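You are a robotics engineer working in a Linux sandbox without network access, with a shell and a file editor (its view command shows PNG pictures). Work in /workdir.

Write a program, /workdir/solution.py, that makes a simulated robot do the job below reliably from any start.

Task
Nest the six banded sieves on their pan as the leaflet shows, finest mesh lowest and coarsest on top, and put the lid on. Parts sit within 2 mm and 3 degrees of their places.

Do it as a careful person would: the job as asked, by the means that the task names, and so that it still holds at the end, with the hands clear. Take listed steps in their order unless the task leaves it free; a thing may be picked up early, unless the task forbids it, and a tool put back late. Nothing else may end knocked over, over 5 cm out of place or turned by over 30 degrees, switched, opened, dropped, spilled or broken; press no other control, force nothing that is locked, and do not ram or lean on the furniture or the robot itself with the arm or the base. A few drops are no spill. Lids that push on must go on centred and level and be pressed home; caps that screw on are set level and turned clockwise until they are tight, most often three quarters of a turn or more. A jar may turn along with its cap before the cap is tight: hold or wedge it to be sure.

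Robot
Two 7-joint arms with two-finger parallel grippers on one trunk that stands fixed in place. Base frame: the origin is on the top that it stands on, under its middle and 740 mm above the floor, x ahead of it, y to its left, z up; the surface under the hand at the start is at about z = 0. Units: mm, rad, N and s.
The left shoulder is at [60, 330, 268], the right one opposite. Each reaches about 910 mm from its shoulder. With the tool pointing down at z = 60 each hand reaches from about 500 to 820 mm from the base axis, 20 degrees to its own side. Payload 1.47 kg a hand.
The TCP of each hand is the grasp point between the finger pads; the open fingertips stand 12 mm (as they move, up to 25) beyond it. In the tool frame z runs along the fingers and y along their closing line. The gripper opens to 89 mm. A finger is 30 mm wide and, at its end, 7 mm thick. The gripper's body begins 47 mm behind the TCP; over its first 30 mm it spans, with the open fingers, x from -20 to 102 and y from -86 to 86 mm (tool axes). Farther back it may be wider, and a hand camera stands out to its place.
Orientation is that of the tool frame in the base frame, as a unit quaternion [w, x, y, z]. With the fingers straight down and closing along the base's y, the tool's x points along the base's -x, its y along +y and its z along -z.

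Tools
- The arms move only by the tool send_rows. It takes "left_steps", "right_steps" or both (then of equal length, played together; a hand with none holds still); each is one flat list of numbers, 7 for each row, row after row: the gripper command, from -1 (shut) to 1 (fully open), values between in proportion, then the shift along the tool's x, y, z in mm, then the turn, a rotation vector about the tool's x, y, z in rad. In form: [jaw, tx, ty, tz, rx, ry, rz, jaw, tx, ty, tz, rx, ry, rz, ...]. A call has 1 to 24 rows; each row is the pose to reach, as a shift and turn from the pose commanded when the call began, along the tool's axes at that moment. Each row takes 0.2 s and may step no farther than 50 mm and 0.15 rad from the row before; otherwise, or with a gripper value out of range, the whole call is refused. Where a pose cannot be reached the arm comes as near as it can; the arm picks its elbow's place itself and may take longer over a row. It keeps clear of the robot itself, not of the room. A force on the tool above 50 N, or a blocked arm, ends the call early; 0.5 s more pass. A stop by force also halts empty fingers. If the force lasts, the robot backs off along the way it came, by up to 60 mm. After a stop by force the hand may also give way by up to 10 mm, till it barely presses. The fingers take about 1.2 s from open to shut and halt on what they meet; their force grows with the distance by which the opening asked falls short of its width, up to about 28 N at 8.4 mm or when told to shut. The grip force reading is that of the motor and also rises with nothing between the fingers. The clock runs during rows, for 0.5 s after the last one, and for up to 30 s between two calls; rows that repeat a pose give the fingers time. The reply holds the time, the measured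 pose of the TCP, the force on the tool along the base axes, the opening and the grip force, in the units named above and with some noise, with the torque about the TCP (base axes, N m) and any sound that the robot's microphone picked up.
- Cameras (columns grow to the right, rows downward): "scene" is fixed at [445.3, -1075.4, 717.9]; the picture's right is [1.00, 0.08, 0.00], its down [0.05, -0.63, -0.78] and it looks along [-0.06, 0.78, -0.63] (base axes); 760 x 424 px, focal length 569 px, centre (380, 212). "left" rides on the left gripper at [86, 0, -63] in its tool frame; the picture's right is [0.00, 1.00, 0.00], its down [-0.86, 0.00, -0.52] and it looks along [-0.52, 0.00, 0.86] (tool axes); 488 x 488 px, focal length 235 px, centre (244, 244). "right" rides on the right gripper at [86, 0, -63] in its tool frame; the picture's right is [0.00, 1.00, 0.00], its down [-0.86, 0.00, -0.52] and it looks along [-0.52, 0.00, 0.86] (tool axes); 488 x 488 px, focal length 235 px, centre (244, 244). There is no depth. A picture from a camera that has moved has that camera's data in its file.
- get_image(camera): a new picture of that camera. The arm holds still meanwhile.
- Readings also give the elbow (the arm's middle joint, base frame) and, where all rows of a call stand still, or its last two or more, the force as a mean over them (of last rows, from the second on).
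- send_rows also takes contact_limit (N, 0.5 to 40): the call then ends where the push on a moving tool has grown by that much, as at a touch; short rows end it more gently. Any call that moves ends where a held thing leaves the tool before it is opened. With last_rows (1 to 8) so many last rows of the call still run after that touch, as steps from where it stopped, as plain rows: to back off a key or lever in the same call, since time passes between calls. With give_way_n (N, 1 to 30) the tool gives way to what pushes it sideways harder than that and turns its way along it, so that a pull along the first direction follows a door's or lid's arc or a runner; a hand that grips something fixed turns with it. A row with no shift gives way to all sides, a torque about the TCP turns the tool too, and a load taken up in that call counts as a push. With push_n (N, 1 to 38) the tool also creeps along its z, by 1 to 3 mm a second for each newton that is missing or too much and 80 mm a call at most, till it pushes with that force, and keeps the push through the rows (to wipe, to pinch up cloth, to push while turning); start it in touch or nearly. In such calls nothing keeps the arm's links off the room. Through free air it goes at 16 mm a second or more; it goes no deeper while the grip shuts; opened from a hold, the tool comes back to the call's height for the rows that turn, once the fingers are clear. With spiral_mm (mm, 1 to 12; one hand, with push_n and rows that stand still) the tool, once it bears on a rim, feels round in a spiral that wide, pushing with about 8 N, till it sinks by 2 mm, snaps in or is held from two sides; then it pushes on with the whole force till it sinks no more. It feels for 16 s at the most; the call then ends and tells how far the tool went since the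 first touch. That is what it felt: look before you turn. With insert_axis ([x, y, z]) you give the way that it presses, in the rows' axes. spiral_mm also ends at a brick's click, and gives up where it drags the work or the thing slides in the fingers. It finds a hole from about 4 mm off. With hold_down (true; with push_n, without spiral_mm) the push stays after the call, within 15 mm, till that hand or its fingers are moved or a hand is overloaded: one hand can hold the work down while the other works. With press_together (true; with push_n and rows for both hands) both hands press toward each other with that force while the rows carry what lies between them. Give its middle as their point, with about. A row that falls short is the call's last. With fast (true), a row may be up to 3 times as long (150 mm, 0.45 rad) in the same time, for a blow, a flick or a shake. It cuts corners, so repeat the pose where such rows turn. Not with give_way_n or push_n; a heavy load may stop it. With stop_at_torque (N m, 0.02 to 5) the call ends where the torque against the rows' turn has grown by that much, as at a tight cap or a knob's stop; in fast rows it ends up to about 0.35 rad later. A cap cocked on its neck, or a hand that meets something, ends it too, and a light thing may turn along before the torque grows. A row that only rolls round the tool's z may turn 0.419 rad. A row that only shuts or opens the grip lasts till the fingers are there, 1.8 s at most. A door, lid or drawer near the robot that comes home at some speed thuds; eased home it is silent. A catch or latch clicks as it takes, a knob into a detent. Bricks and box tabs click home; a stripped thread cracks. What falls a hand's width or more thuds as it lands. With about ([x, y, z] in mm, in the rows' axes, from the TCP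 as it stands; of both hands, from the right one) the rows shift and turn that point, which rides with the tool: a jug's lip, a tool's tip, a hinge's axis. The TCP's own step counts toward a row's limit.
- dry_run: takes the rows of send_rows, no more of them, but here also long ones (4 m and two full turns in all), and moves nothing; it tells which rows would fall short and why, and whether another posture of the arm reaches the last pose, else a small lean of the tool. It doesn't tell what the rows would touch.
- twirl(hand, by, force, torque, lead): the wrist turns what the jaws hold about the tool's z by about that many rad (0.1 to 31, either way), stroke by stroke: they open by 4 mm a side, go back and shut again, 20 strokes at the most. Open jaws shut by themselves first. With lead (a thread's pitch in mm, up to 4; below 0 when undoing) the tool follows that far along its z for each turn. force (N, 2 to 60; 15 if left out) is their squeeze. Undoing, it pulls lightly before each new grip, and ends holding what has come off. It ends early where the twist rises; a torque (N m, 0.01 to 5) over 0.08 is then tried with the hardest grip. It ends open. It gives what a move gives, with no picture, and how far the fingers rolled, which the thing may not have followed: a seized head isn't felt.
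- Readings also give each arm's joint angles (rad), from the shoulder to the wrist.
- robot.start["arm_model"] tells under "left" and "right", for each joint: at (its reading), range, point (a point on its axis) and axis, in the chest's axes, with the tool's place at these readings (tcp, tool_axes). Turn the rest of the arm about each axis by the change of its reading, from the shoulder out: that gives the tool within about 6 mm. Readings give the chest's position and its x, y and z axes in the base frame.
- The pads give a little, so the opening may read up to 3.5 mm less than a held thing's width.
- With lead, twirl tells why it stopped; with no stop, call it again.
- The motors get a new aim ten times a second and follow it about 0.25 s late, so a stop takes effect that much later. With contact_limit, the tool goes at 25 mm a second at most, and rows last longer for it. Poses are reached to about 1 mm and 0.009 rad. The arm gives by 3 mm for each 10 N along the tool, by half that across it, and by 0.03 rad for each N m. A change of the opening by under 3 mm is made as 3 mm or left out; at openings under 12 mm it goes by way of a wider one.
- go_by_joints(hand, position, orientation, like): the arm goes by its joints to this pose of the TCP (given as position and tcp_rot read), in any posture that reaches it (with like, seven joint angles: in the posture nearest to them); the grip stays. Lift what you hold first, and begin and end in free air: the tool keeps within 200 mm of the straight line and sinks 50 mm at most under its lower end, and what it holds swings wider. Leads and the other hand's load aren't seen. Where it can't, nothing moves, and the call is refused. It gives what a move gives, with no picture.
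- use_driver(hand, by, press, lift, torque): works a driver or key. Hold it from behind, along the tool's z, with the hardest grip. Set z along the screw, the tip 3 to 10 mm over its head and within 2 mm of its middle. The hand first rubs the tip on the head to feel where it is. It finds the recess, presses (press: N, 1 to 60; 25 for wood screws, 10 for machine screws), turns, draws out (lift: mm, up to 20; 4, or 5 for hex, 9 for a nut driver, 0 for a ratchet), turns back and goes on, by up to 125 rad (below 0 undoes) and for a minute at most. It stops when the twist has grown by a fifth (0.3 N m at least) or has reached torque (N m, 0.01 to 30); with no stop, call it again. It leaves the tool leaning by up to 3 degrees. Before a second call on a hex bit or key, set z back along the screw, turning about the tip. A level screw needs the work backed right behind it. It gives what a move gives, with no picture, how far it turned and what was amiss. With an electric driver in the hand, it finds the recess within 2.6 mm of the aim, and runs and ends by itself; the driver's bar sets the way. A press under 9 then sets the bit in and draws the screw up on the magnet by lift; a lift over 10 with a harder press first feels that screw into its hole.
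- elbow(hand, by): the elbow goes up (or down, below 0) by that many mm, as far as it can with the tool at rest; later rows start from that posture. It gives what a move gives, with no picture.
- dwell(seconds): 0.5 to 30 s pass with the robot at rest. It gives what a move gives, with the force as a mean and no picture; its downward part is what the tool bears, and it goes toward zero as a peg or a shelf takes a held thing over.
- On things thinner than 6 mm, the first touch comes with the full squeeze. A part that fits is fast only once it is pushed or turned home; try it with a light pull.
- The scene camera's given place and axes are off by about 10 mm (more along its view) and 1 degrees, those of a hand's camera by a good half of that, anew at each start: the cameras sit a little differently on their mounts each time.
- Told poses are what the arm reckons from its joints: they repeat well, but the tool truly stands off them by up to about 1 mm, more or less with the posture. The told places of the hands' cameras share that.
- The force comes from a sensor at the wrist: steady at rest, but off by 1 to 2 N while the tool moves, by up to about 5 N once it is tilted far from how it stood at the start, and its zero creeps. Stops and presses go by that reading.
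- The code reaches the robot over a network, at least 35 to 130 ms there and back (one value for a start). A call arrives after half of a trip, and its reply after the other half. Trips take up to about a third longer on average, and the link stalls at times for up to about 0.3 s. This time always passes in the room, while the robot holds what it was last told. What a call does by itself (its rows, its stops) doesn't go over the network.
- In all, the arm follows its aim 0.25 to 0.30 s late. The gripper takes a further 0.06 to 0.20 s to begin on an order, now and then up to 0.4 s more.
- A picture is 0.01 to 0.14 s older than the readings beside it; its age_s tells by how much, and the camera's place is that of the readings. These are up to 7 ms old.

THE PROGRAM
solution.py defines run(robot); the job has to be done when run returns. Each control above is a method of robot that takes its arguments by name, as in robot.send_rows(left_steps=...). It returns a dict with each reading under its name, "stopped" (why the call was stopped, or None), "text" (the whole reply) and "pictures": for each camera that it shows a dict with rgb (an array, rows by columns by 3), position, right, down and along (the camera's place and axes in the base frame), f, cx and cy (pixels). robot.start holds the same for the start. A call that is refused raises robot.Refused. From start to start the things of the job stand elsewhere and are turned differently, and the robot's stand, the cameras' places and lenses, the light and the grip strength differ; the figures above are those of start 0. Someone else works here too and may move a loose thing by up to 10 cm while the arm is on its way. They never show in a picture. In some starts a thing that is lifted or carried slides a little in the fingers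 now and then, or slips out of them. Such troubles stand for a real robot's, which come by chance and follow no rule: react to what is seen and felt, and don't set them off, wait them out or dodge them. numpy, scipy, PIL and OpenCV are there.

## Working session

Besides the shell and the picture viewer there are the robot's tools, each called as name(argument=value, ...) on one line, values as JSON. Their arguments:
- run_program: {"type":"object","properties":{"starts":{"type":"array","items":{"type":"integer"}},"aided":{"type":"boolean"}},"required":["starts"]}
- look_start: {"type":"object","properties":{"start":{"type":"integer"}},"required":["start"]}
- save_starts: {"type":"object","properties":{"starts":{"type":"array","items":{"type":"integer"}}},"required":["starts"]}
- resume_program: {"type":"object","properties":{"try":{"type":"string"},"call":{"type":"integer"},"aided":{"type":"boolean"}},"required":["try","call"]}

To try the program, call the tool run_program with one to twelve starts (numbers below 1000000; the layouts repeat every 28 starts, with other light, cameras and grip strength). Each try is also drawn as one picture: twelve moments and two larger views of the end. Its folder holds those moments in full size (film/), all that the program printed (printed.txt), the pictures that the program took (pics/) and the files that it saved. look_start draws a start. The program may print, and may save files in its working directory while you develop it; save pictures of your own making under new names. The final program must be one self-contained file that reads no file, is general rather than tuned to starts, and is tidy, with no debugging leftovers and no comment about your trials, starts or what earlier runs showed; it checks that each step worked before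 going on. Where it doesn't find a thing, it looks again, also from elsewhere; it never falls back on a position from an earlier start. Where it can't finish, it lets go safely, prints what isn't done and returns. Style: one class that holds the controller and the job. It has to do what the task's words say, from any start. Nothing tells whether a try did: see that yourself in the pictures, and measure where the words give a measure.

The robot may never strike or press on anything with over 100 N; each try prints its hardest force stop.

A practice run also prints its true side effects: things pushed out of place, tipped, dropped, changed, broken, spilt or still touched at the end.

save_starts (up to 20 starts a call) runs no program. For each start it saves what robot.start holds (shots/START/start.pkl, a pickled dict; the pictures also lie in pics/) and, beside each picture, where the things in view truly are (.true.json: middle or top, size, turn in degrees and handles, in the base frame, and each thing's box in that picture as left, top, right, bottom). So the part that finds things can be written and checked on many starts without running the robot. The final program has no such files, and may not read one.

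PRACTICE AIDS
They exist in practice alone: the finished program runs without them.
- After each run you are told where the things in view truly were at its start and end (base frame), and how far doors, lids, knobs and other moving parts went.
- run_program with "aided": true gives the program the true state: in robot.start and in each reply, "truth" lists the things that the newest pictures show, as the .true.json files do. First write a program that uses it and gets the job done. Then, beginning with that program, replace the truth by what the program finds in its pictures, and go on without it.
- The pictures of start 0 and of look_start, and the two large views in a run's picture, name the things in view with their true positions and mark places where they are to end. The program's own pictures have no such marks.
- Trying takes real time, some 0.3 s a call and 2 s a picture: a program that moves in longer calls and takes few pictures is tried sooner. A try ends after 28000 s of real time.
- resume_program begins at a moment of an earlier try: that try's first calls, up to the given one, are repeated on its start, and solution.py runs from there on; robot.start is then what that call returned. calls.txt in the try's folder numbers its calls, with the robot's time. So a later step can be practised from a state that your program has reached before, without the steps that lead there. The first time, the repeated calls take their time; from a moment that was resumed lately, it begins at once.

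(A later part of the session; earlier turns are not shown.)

run_program(starts=[2814,5615,8416,11217,14018,16819,19620,22421,25222,28023,30824,33625])

```text
start 2814: the program ran to its end; ended at 420 s after 263 calls; force stops 0; side effects: none; picture: runs/018_start2814/film.png
truly, at the start (base frame, mm): red-banded sieve middle [383.0, -389.0, 19.0], turned -174.0 degrees; blue-banded sieve middle [358.0, 254.0, 19.0], turned 173.0 degrees; yellow-banded sieve middle [136.0, -171.0, 19.0], turned 20.0 degrees; green-banded sieve middle [442.0, -28.0, 19.0], turned -55.0 degrees; white-banded sieve middle [167.0, -546.0, 19.0], turned -35.0 degrees; black-banded sieve middle [244.0, 32.0, 19.0], turned 56.0 degrees; small sieve lid middle [480.0, -548.0, 17.0], turned -47.0 degrees; sieve stack leaflet middle [652.0, -49.0, 133.0], turned -90.0 degrees; small sieve pan middle [275.0, -150.0, 15.0], turned -90.0 degrees; moisture tin middle [690.0, -630.0, 19.0], turned -90.0 degrees; sealed sample jar middle [710.0, 270.0, 57.0], turned -70.0 degrees
truly, at the end (base frame, mm): red-banded sieve middle [275.0, -151.0, 41.0], turned -136.0 degrees; blue-banded sieve middle [275.0, -151.0, 71.0], turned 133.0 degrees; yellow-banded sieve middle [275.0, -151.0, 101.0], turned -70.0 degrees; green-banded sieve middle [275.0, -151.0, 131.0], turned -47.0 degrees; white-banded sieve middle [275.0, -151.0, 161.0], turned 88.0 degrees; black-banded sieve middle [275.0, -151.0, 191.0], turned 43.0 degrees; small sieve lid middle [275.0, -151.0, 219.0], turned 32.0 degrees; small sieve pan middle [275.0, -152.0, 15.0], turned -90.0 degrees
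Trouble: the black part slipped out of the fingers.
Done: the six sieves are nested on their pan, with the lid on.

start 5615: the program ran to its end; ended at 465 s after 297 calls; force stops 0; side effects: none; picture: runs/018_start5615/film.png
truly, at the start (base frame, mm): red-banded sieve middle [432.0, -64.0, 19.0], turned 18.0 degrees; blue-banded sieve middle [92.0, 180.0, 19.0], turned 23.0 degrees; yellow-banded sieve middle [194.0, -120.0, 19.0], turned -104.0 degrees; green-banded sieve middle [452.0, 353.0, 19.0], turned 20.0 degrees; white-banded sieve middle [236.0, -282.0, 19.0], turned 44.0 degrees; black-banded sieve middle [430.0, 119.0, 19.0], turned 12.0 degrees; small sieve lid middle [406.0, -249.0, 17.0], turned 20.0 degrees; sieve stack leaflet middle [665.0, 48.0, 133.0], turned -89.0 degrees; small sieve pan middle [275.0, 50.0, 15.0], turned -90.0 degrees; moisture tin middle [690.0, -430.0, 19.0], turned -90.0 degrees
truly, at the end (base frame, mm): red-banded sieve middle [276.0, 48.0, 41.0], turned 23.0 degrees; blue-banded sieve middle [276.0, 48.0, 71.0], turned 2.0 degrees; yellow-banded sieve middle [276.0, 49.0, 101.0], turned -88.0 degrees; green-banded sieve middle [276.0, 49.0, 131.0], turned -22.0 degrees; white-banded sieve middle [276.0, 49.0, 161.0], turned 69.0 degrees; black-banded sieve middle [276.0, 49.0, 191.0], turned -20.0 degrees; small sieve lid middle [276.0, 48.0, 219.0], turned 33.0 degrees; small sieve pan middle [276.0, 48.0, 15.0], turned -90.0 degrees
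Trouble: the green part isn't where it was expected.
Done: the six sieves are nested on their pan, with the lid on.

start 8416: the program ran to its end; ended at 435 s after 280 calls; force stops 0; side effects: none; picture: runs/018_start8416/film.png
truly, at the start (base frame, mm): red-banded sieve middle [317.0, -72.0, 19.0], turned 60.0 degrees; blue-banded sieve middle [-101.0, -135.0, 19.0], turned -165.0 degrees; yellow-banded sieve middle [443.0, -195.0, 19.0], turned 60.0 degrees; green-banded sieve middle [96.0, 82.0, 19.0], turned 64.0 degrees; white-banded sieve middle [386.0, -411.0, 19.0], turned 57.0 degrees; black-banded sieve middle [120.0, -90.0, 19.0], turned 135.0 degrees; small sieve lid middle [668.0, -313.0, 17.0], turned -53.0 degrees; sieve stack leaflet middle [478.0, 72.0, 133.0], turned -44.0 degrees; small sieve pan middle [230.0, -194.0, 15.0], turned -45.0 degrees
truly, at the end (base frame, mm): red-banded sieve middle [228.0, -197.0, 41.0], turned 47.0 degrees; blue-banded sieve middle [228.0, -197.0, 71.0], turned 93.0 degrees; yellow-banded sieve middle [228.0, -197.0, 101.0], turned 70.0 degrees; green-banded sieve middle [228.0, -197.0, 131.0], turned 2.0 degrees; white-banded sieve middle [228.0, -197.0, 161.0], turned 114.0 degrees; black-banded sieve middle [228.0, -198.0, 191.0], turned 69.0 degrees; small sieve lid middle [227.0, -198.0, 219.0], turned -16.0 degrees; sieve stack leaflet middle [478.0, 72.0, 133.0], turned -44.0 degrees; sealed sample jar middle [240.0, 410.0, 57.0], turned -25.0 degrees; small sieve pan middle [228.0, -197.0, 15.0], turned -44.0 degrees
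Trouble: the white part isn't where it was expected.
Trouble: the white part isn't where it was expected.
Trouble: the lid part isn't where it was expected.
Done: the six sieves are nested on their pan, with the lid on.

start 11217: the program ran to its end; ended at 466 s after 297 calls; force stops 0; side effects: none; picture: runs/018_start11217/film.png
truly, at the start (base frame, mm): red-banded sieve middle [346.0, -370.0, 19.0], turned -5.0 degrees; blue-banded sieve middle [186.0, 124.0, 19.0], turned 78.0 degrees; yellow-banded sieve middle [210.0, -347.0, 19.0], turned -95.0 degrees; green-banded sieve middle [373.0, 37.0, 19.0], turned -126.0 degrees; white-banded sieve middle [221.0, -570.0, 19.0], turned -146.0 degrees; black-banded sieve middle [160.0, -41.0, 19.0], turned -58.0 degrees; small sieve lid middle [396.0, -577.0, 17.0], turned -79.0 degrees; sieve stack leaflet middle [632.0, -248.0, 133.0], turned -95.0 degrees; small sieve pan middle [275.0, -200.0, 15.0], turned -90.0 degrees; sealed sample jar middle [710.0, 220.0, 57.0], turned -70.0 degrees
truly, at the end (base frame, mm): red-banded sieve middle [274.0, -201.0, 41.0], turned 23.0 degrees; blue-banded sieve middle [274.0, -201.0, 71.0], turned 44.0 degrees; yellow-banded sieve middle [274.0, -201.0, 101.0], turned -114.0 degrees; green-banded sieve middle [274.0, -201.0, 131.0], turned -137.0 degrees; white-banded sieve middle [274.0, -201.0, 161.0], turned -47.0 degrees; black-banded sieve middle [274.0, -201.0, 191.0], turned -92.0 degrees; small sieve lid middle [274.0, -200.0, 219.0], turned -17.0 degrees; small sieve pan middle [274.0, -201.0, 15.0], turned -88.0 degrees
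Trouble: the green part isn't where it was expected.
Trouble: the lid part isn't where it was expected.
Done: the six sieves are nested on their pan, with the lid on.

start 14018: the program ran to its end; ended at 410 s after 261 calls; force stops 0; side effects: none; picture: runs/018_start14018/film.png
truly, at the start (base frame, mm): red-banded sieve middle [555.0, -292.0, 19.0], turned 47.0 degrees; blue-banded sieve middle [48.0, -120.0, 19.0], turned -140.0 degrees; yellow-banded sieve middle [394.0, -254.0, 19.0], turned -55.0 degrees; green-banded sieve middle [273.0, -20.0, 19.0], turned 56.0 degrees; white-banded sieve middle [298.0, -504.0, 19.0], turned -139.0 degrees; black-banded sieve middle [182.0, 93.0, 19.0], turned 114.0 degrees; small sieve lid middle [716.0, -362.0, 17.0], turned 136.0 degrees; sieve stack leaflet middle [470.0, 61.0, 133.0], turned -45.0 degrees; small sieve pan middle [230.0, -194.0, 15.0], turned -45.0 degrees
truly, at the end (base frame, mm): red-banded sieve middle [231.0, -194.0, 41.0], turned 91.0 degrees; blue-banded sieve middle [230.0, -194.0, 71.0], turned -111.0 degrees; yellow-banded sieve middle [230.0, -194.0, 101.0], turned -65.0 degrees; green-banded sieve middle [230.0, -194.0, 131.0], turned 71.0 degrees; white-banded sieve middle [230.0, -194.0, 161.0], turned -63.0 degrees; black-banded sieve middle [230.0, -194.0, 191.0], turned 93.0 degrees; small sieve lid middle [230.0, -194.0, 219.0], turned -178.0 degrees; sieve stack leaflet middle [470.0, 61.0, 133.0], turned -45.0 degrees; sealed sample jar middle [240.0, 410.0, 57.0], turned -25.0 degrees; small sieve pan middle [231.0, -194.0, 15.0], turned -44.0 degrees
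Trouble: the blue part isn't where it was expected.
Trouble: the white part isn't where it was expected.
Done: the six sieves are nested on their pan, with the lid on.

start 16819: the program ran to its end; ended at 514 s after 324 calls; force stops 0; side effects: none; picture: runs/018_start16819/film.png
truly, at the start (base frame, mm): red-banded sieve middle [339.0, -403.0, 19.0], turned 2.0 degrees; blue-banded sieve middle [145.0, 36.0, 19.0], turned 157.0 degrees; yellow-banded sieve middle [425.0, -201.0, 19.0], turned -144.0 degrees; green-banded sieve middle [383.0, 0.0, 19.0], turned 22.0 degrees; white-banded sieve middle [351.0, -564.0, 19.0], turned -78.0 degrees; black-banded sieve middle [119.0, -130.0, 19.0], turned 2.0 degrees; small sieve lid middle [505.0, -594.0, 17.0], turned 173.0 degrees; sieve stack leaflet middle [639.0, -131.0, 133.0], turned -93.0 degrees; small sieve pan middle [275.0, -250.0, 15.0], turned -90.0 degrees; sealed sample jar middle [710.0, 170.0, 57.0], turned -70.0 degrees; sealed sample jar middle [690.0, 280.0, 57.0], turned -90.0 degrees
truly, at the end (base frame, mm): red-banded sieve middle [273.0, -249.0, 41.0], turned 24.0 degrees; blue-banded sieve middle [273.0, -249.0, 71.0], turned 114.0 degrees; yellow-banded sieve middle [273.0, -249.0, 101.0], turned -155.0 degrees; green-banded sieve middle [273.0, -249.0, 131.0], turned -22.0 degrees; white-banded sieve middle [273.0, -249.0, 161.0], turned -22.0 degrees; black-banded sieve middle [273.0, -249.0, 191.0], turned -67.0 degrees; small sieve lid middle [273.0, -248.0, 219.0], turned -127.0 degrees; small sieve pan middle [273.0, -249.0, 15.0], turned -90.0 degrees
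Trouble: the black part slipped out of the fingers.
Done: the six sieves are nested on their pan, with the lid on.

start 19620: the program ran to its end; ended at 400 s after 243 calls; force stops 0; side effects: none; picture: runs/018_start19620/film.png
truly, at the start (base frame, mm): red-banded sieve middle [402.0, -208.0, 19.0], turned -82.0 degrees; blue-banded sieve middle [412.0, 160.0, 19.0], turned -90.0 degrees; yellow-banded sieve middle [250.0, -236.0, 19.0], turned -97.0 degrees; green-banded sieve middle [263.0, 112.0, 19.0], turned 73.0 degrees; white-banded sieve middle [235.0, -383.0, 19.0], turned 29.0 degrees; black-banded sieve middle [427.0, -19.0, 19.0], turned 96.0 degrees; small sieve lid middle [341.0, -545.0, 17.0], turned -179.0 degrees; small sieve pan middle [275.0, -50.0, 15.0], turned -90.0 degrees; sieve stack leaflet middle [639.0, -11.0, 133.0], turned -93.0 degrees
truly, at the end (base frame, mm): red-banded sieve middle [273.0, -51.0, 41.0], turned -22.0 degrees; blue-banded sieve middle [273.0, -51.0, 71.0], turned -89.0 degrees; yellow-banded sieve middle [273.0, -51.0, 101.0], turned -90.0 degrees; green-banded sieve middle [273.0, -51.0, 131.0], turned 68.0 degrees; white-banded sieve middle [273.0, -51.0, 161.0], turned 69.0 degrees; black-banded sieve middle [273.0, -51.0, 191.0], turned 114.0 degrees; small sieve lid middle [273.0, -50.0, 219.0], turned -79.0 degrees; small sieve pan middle [274.0, -51.0, 15.0], turned -90.0 degrees
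Trouble: the red part isn't where it was expected.
Done: the six sieves are nested on their pan, with the lid on.

start 22421: the program ran to its end; ended at 398 s after 260 calls; force stops 0; side effects: none; picture: runs/018_start22421/film.png
truly, at the start (base frame, mm): red-banded sieve middle [366.0, -304.0, 19.0], turned 102.0 degrees; blue-banded sieve middle [297.0, 119.0, 19.0], turned 105.0 degrees; yellow-banded sieve middle [206.0, -394.0, 19.0], turned -77.0 degrees; green-banded sieve middle [359.0, -107.0, 19.0], turned -115.0 degrees; white-banded sieve middle [98.0, -533.0, 19.0], turned 177.0 degrees; black-banded sieve middle [177.0, -94.0, 19.0], turned -96.0 degrees; small sieve lid middle [423.0, -520.0, 17.0], turned 107.0 degrees; sieve stack leaflet middle [575.0, -132.0, 133.0], turned -88.0 degrees; small sieve pan middle [225.0, -250.0, 15.0], turned -90.0 degrees; sealed sample jar middle [660.0, 170.0, 57.0], turned -70.0 degrees
truly, at the end (base frame, mm): red-banded sieve middle [225.0, -250.0, 41.0], turned 115.0 degrees; blue-banded sieve middle [225.0, -250.0, 71.0], turned 71.0 degrees; yellow-banded sieve middle [225.0, -250.0, 101.0], turned -86.0 degrees; green-banded sieve middle [225.0, -250.0, 131.0], turned -132.0 degrees; white-banded sieve middle [225.0, -250.0, 161.0], turned -64.0 degrees; black-banded sieve middle [225.0, -250.0, 191.0], turned -155.0 degrees; small sieve lid middle [226.0, -251.0, 219.0], turned 161.0 degrees; small sieve pan middle [225.0, -250.0, 15.0], turned -88.0 degrees
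Trouble: the lid part slipped out of the fingers.
Done: the six sieves are nested on their pan, with the lid on.

start 25222: the program ran to its end; ended at 510 s after 326 calls; force stops 0; side effects: none; picture: runs/018_start25222/film.png
truly, at the start (base frame, mm): red-banded sieve middle [422.0, -270.0, 19.0], turned -31.0 degrees; blue-banded sieve middle [366.0, 182.0, 19.0], turned -73.0 degrees; yellow-banded sieve middle [224.0, -380.0, 19.0], turned -177.0 degrees; green-banded sieve middle [315.0, 0.0, 19.0], turned -93.0 degrees; white-banded sieve middle [262.0, -531.0, 19.0], turned 81.0 degrees; small sieve lid middle [474.0, -524.0, 17.0], turned -20.0 degrees; sieve stack leaflet middle [661.0, -204.0, 133.0], turned -90.0 degrees; small sieve pan middle [275.0, -150.0, 15.0], turned -90.0 degrees
truly, at the end (base frame, mm): red-banded sieve middle [274.0, -151.0, 41.0], turned -3.0 degrees; blue-banded sieve middle [274.0, -151.0, 71.0], turned -93.0 degrees; yellow-banded sieve middle [274.0, -151.0, 101.0], turned -159.0 degrees; green-banded sieve middle [274.0, -151.0, 131.0], turned -113.0 degrees; white-banded sieve middle [274.0, -152.0, 161.0], turned 157.0 degrees; black-banded sieve middle [274.0, -152.0, 191.0], turned 179.0 degrees; small sieve lid middle [273.0, -152.0, 219.0], turned 58.0 degrees; small sieve pan middle [274.0, -151.0, 15.0], turned -93.0 degrees
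Trouble: the green part isn't where it was expected.
Trouble: the black part isn't where it was expected.
Trouble: the lid part isn't where it was expected.
Done: the six sieves are nested on their pan, with the lid on.

start 28023: the program ran to its end; ended at 408 s after 264 calls; force stops 0; side effects: none; picture: runs/018_start28023/film.png
truly, at the start (base frame, mm): red-banded sieve middle [495.0, -328.0, 19.0], turned -35.0 degrees; blue-banded sieve middle [138.0, 83.0, 19.0], turned -28.0 degrees; yellow-banded sieve middle [423.0, -70.0, 19.0], turned 45.0 degrees; green-banded sieve middle [260.0, -6.0, 19.0], turned 133.0 degrees; white-banded sieve middle [312.0, -442.0, 19.0], turned -18.0 degrees; black-banded sieve middle [127.0, -174.0, 19.0], turned -58.0 degrees; small sieve lid middle [735.0, -302.0, 17.0], turned 139.0 degrees; sieve stack leaflet middle [553.0, 59.0, 133.0], turned -41.0 degrees; small sieve pan middle [301.0, -194.0, 15.0], turned -45.0 degrees
truly, at the end (base frame, mm): red-banded sieve middle [300.0, -194.0, 41.0], turned -2.0 degrees; blue-banded sieve middle [300.0, -194.0, 71.0], turned -69.0 degrees; yellow-banded sieve middle [300.0, -195.0, 101.0], turned 43.0 degrees; green-banded sieve middle [300.0, -195.0, 131.0], turned 111.0 degrees; white-banded sieve middle [300.0, -195.0, 161.0], turned 21.0 degrees; black-banded sieve middle [300.0, -195.0, 191.0], turned -159.0 degrees; small sieve lid middle [300.0, -195.0, 219.0], turned 170.0 degrees; sealed sample jar middle [311.0, 410.0, 57.0], turned -25.0 degrees; small sieve pan middle [300.0, -194.0, 15.0], turned -46.0 degrees; sealed sample jar middle [219.0, 474.0, 57.0], turned -45.0 degrees
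Trouble: the black part isn't where it was expected.
Trouble: the lid part isn't where it was expected.
Done: the six sieves are nested on their pan, with the lid on.

start 30824: the program ran to its end; ended at 423 s after 276 calls; force stops 0; side effects: none; picture: runs/018_start30824/film.png
truly, at the start (base frame, mm): red-banded sieve middle [432.0, -337.0, 19.0], turned -180.0 degrees; blue-banded sieve middle [249.0, 106.0, 19.0], turned 73.0 degrees; yellow-banded sieve middle [187.0, -422.0, 19.0], turned 76.0 degrees; green-banded sieve middle [393.0, -104.0, 19.0], turned -148.0 degrees; white-banded sieve middle [271.0, -582.0, 19.0], turned -62.0 degrees; black-banded sieve middle [228.0, -86.0, 19.0], turned 148.0 degrees; small sieve lid middle [529.0, -581.0, 17.0], turned 90.0 degrees; sieve stack leaflet middle [611.0, -175.0, 133.0], turned -87.0 degrees; sealed sample jar middle [710.0, 170.0, 57.0], turned -70.0 degrees; small sieve pan middle [275.0, -250.0, 15.0], turned -90.0 degrees
truly, at the end (base frame, mm): red-banded sieve middle [275.0, -250.0, 41.0], turned -90.0 degrees; blue-banded sieve middle [275.0, -250.0, 71.0], turned 24.0 degrees; yellow-banded sieve middle [276.0, -250.0, 101.0], turned 69.0 degrees; green-banded sieve middle [276.0, -249.0, 131.0], turned -156.0 degrees; white-banded sieve middle [276.0, -249.0, 161.0], turned 2.0 degrees; black-banded sieve middle [276.0, -250.0, 191.0], turned 114.0 degrees; small sieve lid middle [276.0, -249.0, 219.0], turned 145.0 degrees; small sieve pan middle [275.0, -250.0, 15.0], turned -90.0 degrees
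Trouble: the blue part isn't where it was expected.
Done: the six sieves are nested on their pan, with the lid on.

start 33625: the program ran to its end; ended at 409 s after 261 calls; force stops 0; side effects: none; picture: runs/018_start33625/film.png
truly, at the start (base frame, mm): red-banded sieve middle [549.0, -187.0, 19.0], turned -36.0 degrees; blue-banded sieve middle [100.0, -89.0, 19.0], turned 125.0 degrees; yellow-banded sieve middle [408.0, -301.0, 19.0], turned -49.0 degrees; green-banded sieve middle [208.0, 56.0, 19.0], turned -162.0 degrees; white-banded sieve middle [426.0, -494.0, 19.0], turned 90.0 degrees; black-banded sieve middle [382.0, -61.0, 19.0], turned -88.0 degrees; small sieve lid middle [673.0, -427.0, 17.0], turned -11.0 degrees; sieve stack leaflet middle [581.0, 63.0, 133.0], turned -46.0 degrees; small sieve pan middle [301.0, -194.0, 15.0], turned -45.0 degrees
truly, at the end (base frame, mm): red-banded sieve middle [300.0, -195.0, 41.0], turned -65.0 degrees; blue-banded sieve middle [300.0, -195.0, 71.0], turned 71.0 degrees; yellow-banded sieve middle [300.0, -195.0, 101.0], turned -21.0 degrees; green-banded sieve middle [300.0, -195.0, 131.0], turned 160.0 degrees; white-banded sieve middle [300.0, -195.0, 161.0], turned 139.0 degrees; black-banded sieve middle [300.0, -195.0, 191.0], turned -107.0 degrees; small sieve lid middle [300.0, -196.0, 219.0], turned 25.0 degrees; sealed sample jar middle [311.0, 410.0, 57.0], turned -25.0 degrees; small sieve pan middle [300.0, -195.0, 15.0], turned -44.0 degrees
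Trouble: the white part isn't where it was expected.
Trouble: the lid part isn't where it was expected.
Done: the six sieves are nested on their pan, with the lid on.
```

run_program(starts=[8])

```text
start 8: the simulator could not run this start; take another
```

run_program(starts=[36426,39227,42000,44801,47603,50404,53206,58807,61609,64411,67212,70013])

```text
start 36426: the program ran to its end; ended at 477 s after 301 calls; force stops 0; side effects: none; picture: runs/020_start36426/film.png
truly, at the start (base frame, mm): red-banded sieve middle [429.0, -193.0, 19.0], turned 112.0 degrees; blue-banded sieve middle [421.0, -10.0, 19.0], turned -71.0 degrees; yellow-banded sieve middle [252.0, -312.0, 19.0], turned -130.0 degrees; green-banded sieve middle [423.0, 151.0, 19.0], turned 73.0 degrees; white-banded sieve middle [222.0, -479.0, 19.0], turned 72.0 degrees; black-banded sieve middle [113.0, -130.0, 19.0], turned -142.0 degrees; small sieve lid middle [463.0, -493.0, 17.0], turned 162.0 degrees; sieve stack leaflet middle [651.0, -46.0, 133.0], turned -86.0 degrees; small sieve pan middle [275.0, -150.0, 15.0], turned -90.0 degrees
truly, at the end (base frame, mm): red-banded sieve middle [275.0, -150.0, 41.0], turned 137.0 degrees; blue-banded sieve middle [275.0, -150.0, 71.0], turned -67.0 degrees; yellow-banded sieve middle [275.0, -150.0, 101.0], turned -113.0 degrees; green-banded sieve middle [274.0, -150.0, 131.0], turned 67.0 degrees; white-banded sieve middle [274.0, -150.0, 161.0], turned 179.0 degrees; black-banded sieve middle [274.0, -150.0, 191.0], turned 178.0 degrees; small sieve lid middle [275.0, -150.0, 219.0], turned -143.0 degrees; small sieve pan middle [275.0, -150.0, 15.0], turned -88.0 degrees
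Trouble: the red part isn't where it was expected.
Trouble: the black part isn't where it was expected.
Done: the six sieves are nested on their pan, with the lid on.

start 39227: the program ran to its end; ended at 411 s after 273 calls; force stops 0; side effects: none; picture: runs/020_start39227/film.png
truly, at the start (base frame, mm): red-banded sieve middle [244.0, -275.0, 19.0], turned 134.0 degrees; yellow-banded sieve middle [379.0, -115.0, 19.0], turned -86.0 degrees; green-banded sieve middle [376.0, 225.0, 19.0], turned -22.0 degrees; white-banded sieve middle [245.0, -497.0, 19.0], turned -81.0 degrees; black-banded sieve middle [356.0, 17.0, 19.0], turned -5.0 degrees; small sieve lid middle [403.0, -516.0, 17.0], turned 0.0 degrees; sieve stack leaflet middle [585.0, -32.0, 133.0], turned -84.0 degrees; small sieve pan middle [225.0, -100.0, 15.0], turned -90.0 degrees
truly, at the end (base frame, mm): red-banded sieve middle [224.0, -101.0, 41.0], turned 178.0 degrees; blue-banded sieve middle [224.0, -101.0, 71.0], turned 155.0 degrees; yellow-banded sieve middle [224.0, -101.0, 101.0], turned -70.0 degrees; green-banded sieve middle [224.0, -101.0, 131.0], turned -24.0 degrees; white-banded sieve middle [224.0, -101.0, 161.0], turned -2.0 degrees; black-banded sieve middle [224.0, -101.0, 191.0], turned -1.0 degrees; small sieve lid middle [224.0, -100.0, 219.0], turned 88.0 degrees; small sieve pan middle [224.0, -101.0, 15.0], turned -90.0 degrees
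Trouble: the yellow part isn't where it was expected.
Trouble: the yellow part isn't where it was expected.
Trouble: the black part slipped out of the fingers.
Done: the six sieves are nested on their pan, with the lid on.

start 42000: the program ran to its end; ended at 365 s after 243 calls; force stops 0; side effects: none; picture: runs/020_start42000/film.png
truly, at the start (base frame, mm): red-banded sieve middle [496.0, -139.0, 19.0], turned -85.0 degrees; blue-banded sieve middle [112.0, 80.0, 19.0], turned 132.0 degrees; yellow-banded sieve middle [270.0, -344.0, 19.0], turned 49.0 degrees; green-banded sieve middle [392.0, -9.0, 19.0], turned 32.0 degrees; white-banded sieve middle [392.0, -559.0, 19.0], turned 40.0 degrees; black-banded sieve middle [166.0, -76.0, 19.0], turned -73.0 degrees; small sieve lid middle [678.0, -406.0, 17.0], turned 113.0 degrees; sieve stack leaflet middle [581.0, 65.0, 133.0], turned -43.0 degrees; small sieve pan middle [301.0, -194.0, 15.0], turned -45.0 degrees
truly, at the end (base frame, mm): red-banded sieve middle [300.0, -195.0, 41.0], turned -69.0 degrees; blue-banded sieve middle [300.0, -195.0, 71.0], turned 65.0 degrees; yellow-banded sieve middle [300.0, -195.0, 101.0], turned 64.0 degrees; green-banded sieve middle [300.0, -196.0, 131.0], turned 19.0 degrees; white-banded sieve middle [300.0, -196.0, 161.0], turned 109.0 degrees; black-banded sieve middle [300.0, -196.0, 191.0], turned -117.0 degrees; small sieve lid middle [300.0, -196.0, 219.0], turned 147.0 degrees; sealed sample jar middle [311.0, 410.0, 57.0], turned -25.0 degrees; small sieve pan middle [300.0, -195.0, 15.0], turned -45.0 degrees; sealed sample jar middle [219.0, 474.0, 57.0], turned -45.0 degrees
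Trouble: the yellow part isn't where it was expected.
Trouble: the white part isn't where it was expected.
Trouble: the lid part isn't where it was expected.
Done: the six sieves are nested on their pan, with the lid on.

start 44801: the program ran to its end; ended at 396 s after 256 calls; force stops 0; side effects: none; picture: runs/020_start44801/film.png
truly, at the start (base frame, mm): red-banded sieve middle [344.0, -417.0, 19.0], turned 69.0 degrees; blue-banded sieve middle [116.0, 133.0, 19.0], turned -174.0 degrees; yellow-banded sieve middle [375.0, -243.0, 19.0], turned 129.0 degrees; green-banded sieve middle [326.0, -37.0, 19.0], turned 96.0 degrees; white-banded sieve middle [172.0, -535.0, 19.0], turned -142.0 degrees; black-banded sieve middle [74.0, -175.0, 19.0], turned -168.0 degrees; small sieve lid middle [358.0, -666.0, 17.0], turned 141.0 degrees; sieve stack leaflet middle [589.0, -161.0, 133.0], turned -96.0 degrees; sealed sample jar middle [660.0, 220.0, 57.0], turned -70.0 degrees; small sieve pan middle [225.0, -200.0, 15.0], turned -90.0 degrees
truly, at the end (base frame, mm): red-banded sieve middle [225.0, -200.0, 41.0], turned 136.0 degrees; blue-banded sieve middle [225.0, -200.0, 71.0], turned -178.0 degrees; yellow-banded sieve middle [225.0, -201.0, 101.0], turned 137.0 degrees; green-banded sieve middle [225.0, -201.0, 131.0], turned 69.0 degrees; white-banded sieve middle [225.0, -201.0, 161.0], turned -65.0 degrees; black-banded sieve middle [225.0, -201.0, 191.0], turned 70.0 degrees; small sieve lid middle [225.0, -200.0, 219.0], turned -123.0 degrees; small sieve pan middle [225.0, -200.0, 15.0], turned -90.0 degrees
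Trouble: the red part isn't where it was expected.
Trouble: the white part isn't where it was expected.
Trouble: the lid part isn't where it was expected.
Done: the six sieves are nested on their pan, with the lid on.

start 47603: the program ran to its end; ended at 570 s after 348 calls; force stops 0; side effects: none; picture: runs/020_start47603/film.png
truly, at the start (base frame, mm): red-banded sieve middle [402.0, -50.0, 19.0], turned -28.0 degrees; blue-banded sieve middle [-140.0, 190.0, 19.0], turned -132.0 degrees; yellow-banded sieve middle [280.0, -204.0, 19.0], turned 86.0 degrees; green-banded sieve middle [148.0, 214.0, 19.0], turned 62.0 degrees; white-banded sieve middle [334.0, -384.0, 19.0], turned -89.0 degrees; black-banded sieve middle [277.0, 60.0, 19.0], turned 7.0 degrees; small sieve lid middle [560.0, -131.0, 17.0], turned -151.0 degrees; sieve stack leaflet middle [418.0, 204.0, 133.0], turned -44.0 degrees; moisture tin middle [792.0, -99.0, 19.0], turned -45.0 degrees; small sieve pan middle [159.0, -53.0, 15.0], turned -45.0 degrees
truly, at the end (base frame, mm): red-banded sieve middle [160.0, -54.0, 41.0], turned 1.0 degrees; blue-banded sieve middle [160.0, -54.0, 71.0], turned -133.0 degrees; yellow-banded sieve middle [159.0, -54.0, 101.0], turned 115.0 degrees; green-banded sieve middle [159.0, -54.0, 131.0], turned 70.0 degrees; white-banded sieve middle [159.0, -55.0, 161.0], turned 2.0 degrees; black-banded sieve middle [159.0, -55.0, 191.0], turned 25.0 degrees; small sieve lid middle [158.0, -54.0, 219.0], turned -94.0 degrees; sieve stack leaflet middle [418.0, 204.0, 133.0], turned -44.0 degrees; small sieve pan middle [160.0, -54.0, 15.0], turned -45.0 degrees
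Trouble: the white part isn't where it was expected.
Trouble: the lid part isn't where it was expected.
Done: the six sieves are nested on their pan, with the lid on.

start 50404: the program ran to its end; ended at 473 s after 285 calls; force stops 0; side effects: none; picture: runs/020_start50404/film.png
truly, at the start (base frame, mm): red-banded sieve middle [378.0, -380.0, 19.0], turned 45.0 degrees; blue-banded sieve middle [154.0, 114.0, 19.0], turned -59.0 degrees; yellow-banded sieve middle [211.0, -352.0, 19.0], turned 84.0 degrees; green-banded sieve middle [333.0, 162.0, 19.0], turned -99.0 degrees; white-banded sieve middle [194.0, -524.0, 19.0], turned 32.0 degrees; black-banded sieve middle [349.0, -29.0, 19.0], turned -53.0 degrees; small sieve lid middle [388.0, -666.0, 17.0], turned 87.0 degrees; sieve stack leaflet middle [576.0, -281.0, 133.0], turned -92.0 degrees; sealed sample jar middle [660.0, 220.0, 57.0], turned -70.0 degrees
truly, at the end (base frame, mm): red-banded sieve middle [226.0, -200.0, 41.0], turned 134.0 degrees; blue-banded sieve middle [226.0, -200.0, 71.0], turned -90.0 degrees; yellow-banded sieve middle [226.0, -200.0, 101.0], turned 89.0 degrees; green-banded sieve middle [226.0, -200.0, 131.0], turned -136.0 degrees; white-banded sieve middle [226.0, -199.0, 161.0], turned 134.0 degrees; black-banded sieve middle [226.0, -200.0, 191.0], turned -46.0 degrees; small sieve lid middle [226.0, -199.0, 219.0], turned 178.0 degrees; small sieve pan middle [226.0, -200.0, 15.0], turned -89.0 degrees
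Trouble: the green part isn't where it was expected.
Trouble: the black part isn't where it was expected.
Done: the six sieves are nested on their pan, with the lid on.

start 53206: the program ran to its end; ended at 467 s after 305 calls; force stops 0; side effects: none; picture: runs/020_start53206/film.png
truly, at the start (base frame, mm): red-banded sieve middle [419.0, -244.0, 19.0], turned -27.0 degrees; blue-banded sieve middle [383.0, 172.0, 19.0], turned -178.0 degrees; yellow-banded sieve middle [117.0, -161.0, 19.0], turned -168.0 degrees; green-banded sieve middle [161.0, 49.0, 19.0], turned 142.0 degrees; white-banded sieve middle [192.0, -447.0, 19.0], turned -41.0 degrees; black-banded sieve middle [404.0, 34.0, 19.0], turned 99.0 degrees; small sieve lid middle [415.0, -505.0, 17.0], turned 123.0 degrees; sieve stack leaflet middle [634.0, -119.0, 133.0], turned -83.0 degrees; small sieve pan middle [275.0, -150.0, 15.0], turned -90.0 degrees
truly, at the end (base frame, mm): red-banded sieve middle [272.0, -153.0, 41.0], turned 2.0 degrees; blue-banded sieve middle [272.0, -153.0, 71.0], turned 160.0 degrees; yellow-banded sieve middle [271.0, -153.0, 101.0], turned 92.0 degrees; green-banded sieve middle [271.0, -152.0, 131.0], turned 115.0 degrees; white-banded sieve middle [271.0, -152.0, 161.0], turned 2.0 degrees; black-banded sieve middle [271.0, -152.0, 191.0], turned 92.0 degrees; small sieve lid middle [271.0, -152.0, 219.0], turned -167.0 degrees; small sieve pan middle [272.0, -153.0, 15.0], turned -89.0 degrees
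Trouble: the yellow part isn't where it was expected.
Trouble: the white part isn't where it was expected.
Done: the six sieves are nested on their pan, with the lid on.

start 58807: the program ran to its end; ended at 408 s after 260 calls; force stops 0; side effects: none; picture: runs/020_start58807/film.png
truly, at the start (base frame, mm): red-banded sieve middle [239.0, -418.0, 19.0], turned -129.0 degrees; blue-banded sieve middle [322.0, 112.0, 19.0], turned -165.0 degrees; yellow-banded sieve middle [426.0, -183.0, 19.0], turned 116.0 degrees; green-banded sieve middle [537.0, 6.0, 19.0], turned -79.0 degrees; white-banded sieve middle [151.0, -622.0, 19.0], turned 71.0 degrees; black-banded sieve middle [210.0, -79.0, 19.0], turned 132.0 degrees; small sieve lid middle [382.0, -683.0, 17.0], turned 63.0 degrees; sieve stack leaflet middle [640.0, -315.0, 133.0], turned -93.0 degrees; small sieve pan middle [275.0, -250.0, 15.0], turned -90.0 degrees; sealed sample jar middle [710.0, 170.0, 57.0], turned -70.0 degrees; sealed sample jar middle [690.0, 280.0, 57.0], turned -90.0 degrees
truly, at the end (base frame, mm): red-banded sieve middle [275.0, -250.0, 41.0], turned -68.0 degrees; blue-banded sieve middle [275.0, -250.0, 71.0], turned 158.0 degrees; yellow-banded sieve middle [275.0, -250.0, 101.0], turned 114.0 degrees; green-banded sieve middle [275.0, -250.0, 131.0], turned -89.0 degrees; white-banded sieve middle [275.0, -250.0, 161.0], turned 159.0 degrees; black-banded sieve middle [274.0, -250.0, 191.0], turned 114.0 degrees; small sieve lid middle [275.0, -250.0, 219.0], turned 133.0 degrees; small sieve pan middle [275.0, -250.0, 15.0], turned -90.0 degrees
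Trouble: the red part isn't where it was expected.
Trouble: the black part slipped out of the fingers.
Trouble: the lid part isn't where it was expected.
Done: the six sieves are nested on their pan, with the lid on.

start 61609: the program ran to its end; ended at 590 s after 366 calls; force stops 0; side effects: none; picture: runs/020_start61609/film.png
truly, at the start (base frame, mm): red-banded sieve middle [340.0, -35.0, 19.0], turned 52.0 degrees; blue-banded sieve middle [32.0, 168.0, 19.0], turned -36.0 degrees; yellow-banded sieve middle [312.0, -223.0, 19.0], turned -45.0 degrees; green-banded sieve middle [170.0, 42.0, 19.0], turned 165.0 degrees; white-banded sieve middle [286.0, -402.0, 19.0], turned -141.0 degrees; small sieve lid middle [463.0, -116.0, 17.0], turned -37.0 degrees; sieve stack leaflet middle [541.0, 111.0, 133.0], turned -44.0 degrees; small sieve pan middle [230.0, -124.0, 15.0], turned -45.0 degrees
truly, at the end (base frame, mm): red-banded sieve middle [230.0, -124.0, 41.0], turned 68.0 degrees; blue-banded sieve middle [229.0, -124.0, 71.0], turned -21.0 degrees; yellow-banded sieve middle [229.0, -124.0, 101.0], turned -21.0 degrees; green-banded sieve middle [229.0, -125.0, 131.0], turned 136.0 degrees; white-banded sieve middle [229.0, -125.0, 161.0], turned -45.0 degrees; black-banded sieve middle [229.0, -125.0, 191.0], turned 135.0 degrees; small sieve lid middle [229.0, -124.0, 219.0], turned -24.0 degrees; small sieve pan middle [230.0, -124.0, 15.0], turned -45.0 degrees; sieve stack leaflet middle [541.0, 111.0, 133.0], turned -44.0 degrees
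Trouble: the yellow part isn't where it was expected.
Trouble: the white part isn't where it was expected.
Trouble: the lid part isn't where it was expected.
Done: the six sieves are nested on their pan, with the lid on.

start 64411: the program ran to its end; ended at 520 s after 346 calls; force stops 0; side effects: none; picture: runs/020_start64411/film.png
truly, at the start (base frame, mm): red-banded sieve middle [374.0, -126.0, 19.0], turned -169.0 degrees; yellow-banded sieve middle [485.0, -354.0, 19.0], turned 43.0 degrees; green-banded sieve middle [142.0, 58.0, 19.0], turned 51.0 degrees; white-banded sieve middle [297.0, -535.0, 19.0], turned 11.0 degrees; black-banded sieve middle [143.0, -198.0, 19.0], turned 52.0 degrees; small sieve lid middle [639.0, -422.0, 17.0], turned 17.0 degrees; sieve stack leaflet middle [548.0, -3.0, 133.0], turned -44.0 degrees; small sieve pan middle [301.0, -265.0, 15.0], turned -45.0 degrees
truly, at the end (base frame, mm): red-banded sieve middle [301.0, -264.0, 41.0], turned -158.0 degrees; blue-banded sieve middle [301.0, -264.0, 71.0], turned -112.0 degrees; yellow-banded sieve middle [301.0, -264.0, 101.0], turned 69.0 degrees; green-banded sieve middle [301.0, -264.0, 131.0], turned -21.0 degrees; white-banded sieve middle [301.0, -264.0, 161.0], turned 69.0 degrees; black-banded sieve middle [300.0, -264.0, 191.0], turned -67.0 degrees; small sieve lid middle [301.0, -264.0, 219.0], turned 42.0 degrees; sealed sample jar middle [311.0, 339.0, 57.0], turned -25.0 degrees; sealed sample jar middle [219.0, 403.0, 57.0], turned -45.0 degrees; small sieve pan middle [300.0, -264.0, 15.0], turned -46.0 degrees
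Trouble: the blue part isn't where it was expected.
Trouble: the blue part slipped out of the fingers.
Trouble: the yellow part slipped out of the fingers.
Trouble: the yellow part slipped out of the fingers.
Trouble: the green part isn't where it was expected.
Trouble: the white part isn't where it was expected.
Trouble: the lid part isn't where it was expected.
Done: the six sieves are nested on their pan, with the lid on.

start 67212: the program ran to its end; ended at 387 s after 251 calls; force stops 0; side effects: none; picture: runs/020_start67212/film.png
truly, at the start (base frame, mm): red-banded sieve middle [434.0, -156.0, 19.0], turned -84.0 degrees; blue-banded sieve middle [337.0, 376.0, 19.0], turned 14.0 degrees; yellow-banded sieve middle [234.0, -95.0, 19.0], turned 84.0 degrees; green-banded sieve middle [439.0, 205.0, 19.0], turned -126.0 degrees; white-banded sieve middle [191.0, -237.0, 19.0], turned 104.0 degrees; black-banded sieve middle [423.0, 8.0, 19.0], turned 29.0 degrees; small sieve lid middle [397.0, -347.0, 17.0], turned -136.0 degrees; sieve stack leaflet middle [633.0, 97.0, 133.0], turned -90.0 degrees; small sieve pan middle [275.0, 50.0, 15.0], turned -90.0 degrees
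truly, at the end (base frame, mm): red-banded sieve middle [275.0, 49.0, 41.0], turned -45.0 degrees; blue-banded sieve middle [275.0, 49.0, 71.0], turned 46.0 degrees; yellow-banded sieve middle [275.0, 49.0, 101.0], turned 92.0 degrees; green-banded sieve middle [275.0, 49.0, 131.0], turned -110.0 degrees; white-banded sieve middle [276.0, 49.0, 161.0], turned 70.0 degrees; black-banded sieve middle [276.0, 49.0, 191.0], turned 48.0 degrees; small sieve lid middle [275.0, 49.0, 219.0], turned -89.0 degrees; small sieve pan middle [275.0, 50.0, 15.0], turned -90.0 degrees
Trouble: the red part isn't where it was expected.
Done: the six sieves are nested on their pan, with the lid on.

start 70013: the program ran to its end; ended at 376 s after 239 calls; force stops 0; side effects: none; picture: runs/020_start70013/film.png
truly, at the start (base frame, mm): red-banded sieve middle [421.0, -382.0, 19.0], turned -25.0 degrees; blue-banded sieve middle [127.0, 3.0, 19.0], turned 170.0 degrees; yellow-banded sieve middle [256.0, -404.0, 19.0], turned -76.0 degrees; green-banded sieve middle [338.0, -4.0, 19.0], turned -165.0 degrees; white-banded sieve middle [209.0, -552.0, 19.0], turned -108.0 degrees; black-banded sieve middle [409.0, -155.0, 19.0], turned 101.0 degrees; small sieve lid middle [534.0, -556.0, 17.0], turned -50.0 degrees; sieve stack leaflet middle [634.0, -150.0, 133.0], turned -95.0 degrees; sealed sample jar middle [710.0, 170.0, 57.0], turned -70.0 degrees; small sieve pan middle [275.0, -250.0, 15.0], turned -90.0 degrees; sealed sample jar middle [690.0, 280.0, 57.0], turned -90.0 degrees
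truly, at the end (base frame, mm): red-banded sieve middle [275.0, -249.0, 41.0], turned 22.0 degrees; blue-banded sieve middle [275.0, -249.0, 71.0], turned 133.0 degrees; yellow-banded sieve middle [275.0, -249.0, 101.0], turned -25.0 degrees; green-banded sieve middle [275.0, -249.0, 131.0], turned 177.0 degrees; white-banded sieve middle [275.0, -249.0, 161.0], turned -27.0 degrees; black-banded sieve middle [275.0, -249.0, 191.0], turned 108.0 degrees; small sieve lid middle [275.0, -249.0, 219.0], turned 9.0 degrees; small sieve pan middle [275.0, -250.0, 15.0], turned -90.0 degrees
Trouble: the green part isn't where it was expected.
Done: the six sieves are nested on their pan, with the lid on.
```

```bash
cd /workdir; cmp solution.py runs/020_start70013/solution.py && cmp solution.py runs/018_start2814/solution.py && echo "same file as tested"; echo "tries with slips:"; grep -c "slipped" runs/018_*/printed.txt runs/020_*/printed.txt | grep -v ":0"; echo "done:" $(grep -l "^Done" runs/018_*/printed.txt runs/020_*/printed.txt | wc -l); echo "tries with re-plans:" $(grep -l "isn't where" runs/018_*/printed.txt runs/020_*/printed.txt | wc -l); cat runs/018_*/printed.txt runs/020_*/printed.txt | sed -E 's/the [a-z]+ part/the X part/' | sort | uniq -c; grep -n -i "thud\|left the tool" runs/018_*/calls.txt runs/020_*/calls.txt | cut -c1-220; grep -n "^class \|^def \|^import \|^from " solution.py
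```

```text
same file as tested
tries with slips:
runs/018_start16819/printed.txt:1
runs/018_start22421/printed.txt:1
runs/018_start2814/printed.txt:1
runs/020_start39227/printed.txt:1
runs/020_start58807/printed.txt:1
runs/020_start64411/printed.txt:3
done: 24
tries with re-plans: 21
     24 Done: the six sieves are nested on their pan, with the lid on.
     44 Trouble: the X part isn't where it was expected.
      8 Trouble: the X part slipped out of the fingers.
6:from collections import Counter
7:from itertools import product
8:from types import SimpleNamespace as Record
10:import cv2
11:import numpy as np
12:from scipy import ndimage
13:from scipy.optimize import least_squares
14:from scipy.sparse.csgraph import dijkstra
15:from scipy.spatial.transform import Rotation
79:class SieveStacker:
1262:def run(robot):
```

View /workdir/runs/020_start47603/film.png

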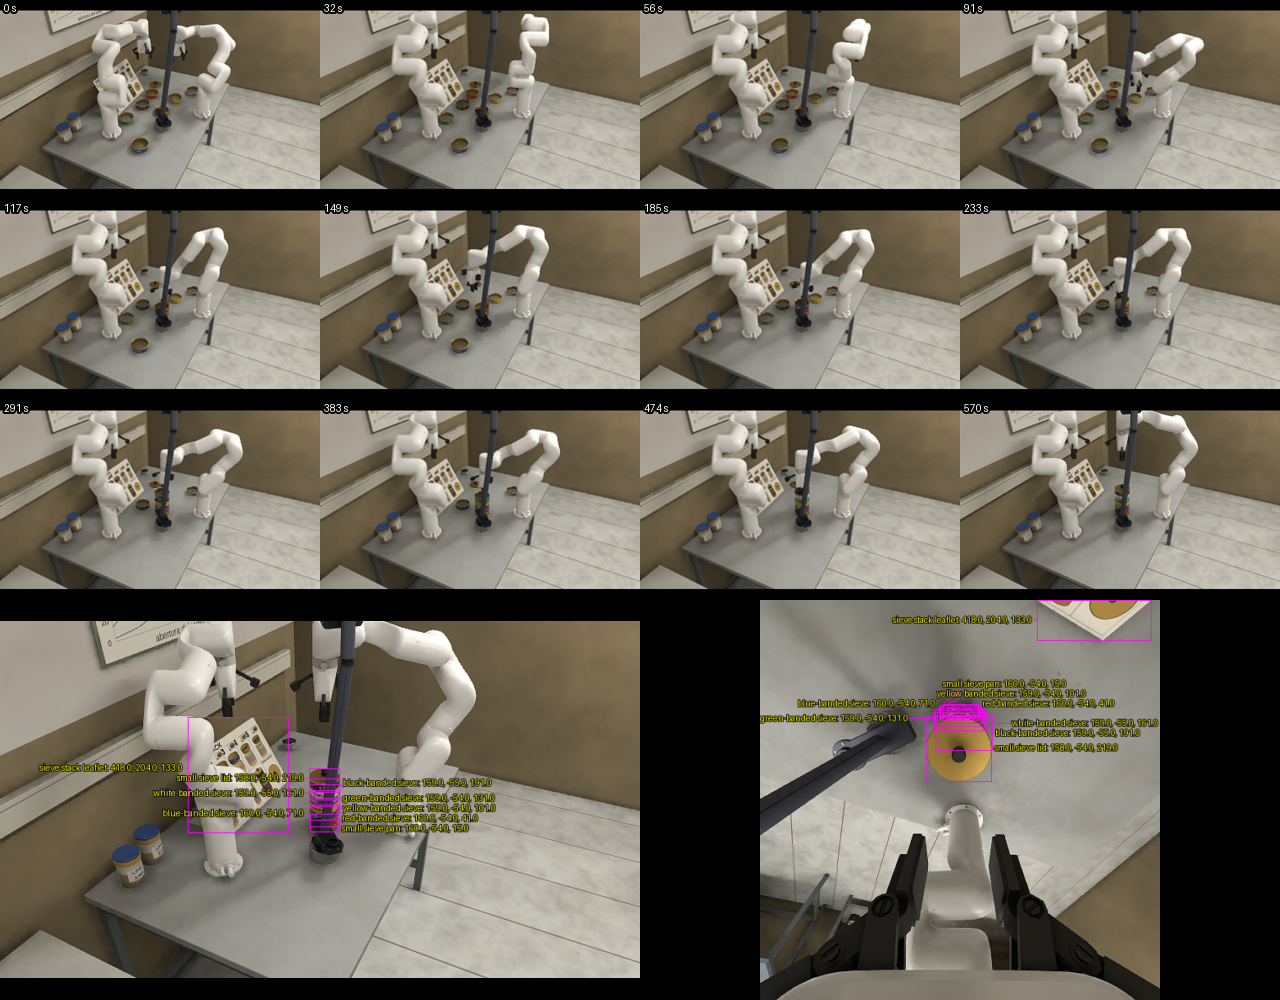

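View /workdir/runs/020_start64411/film.png

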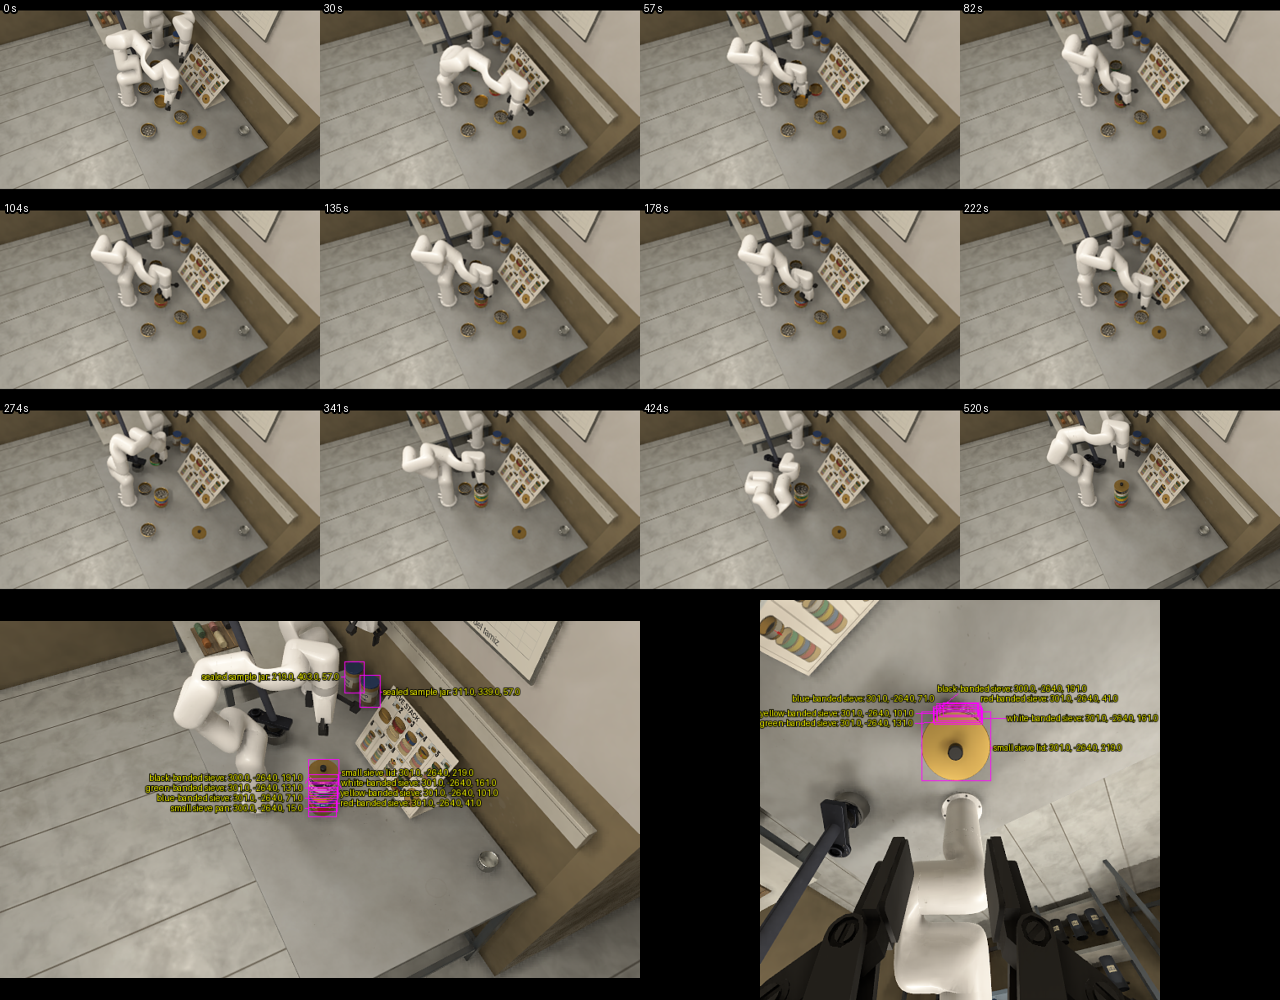

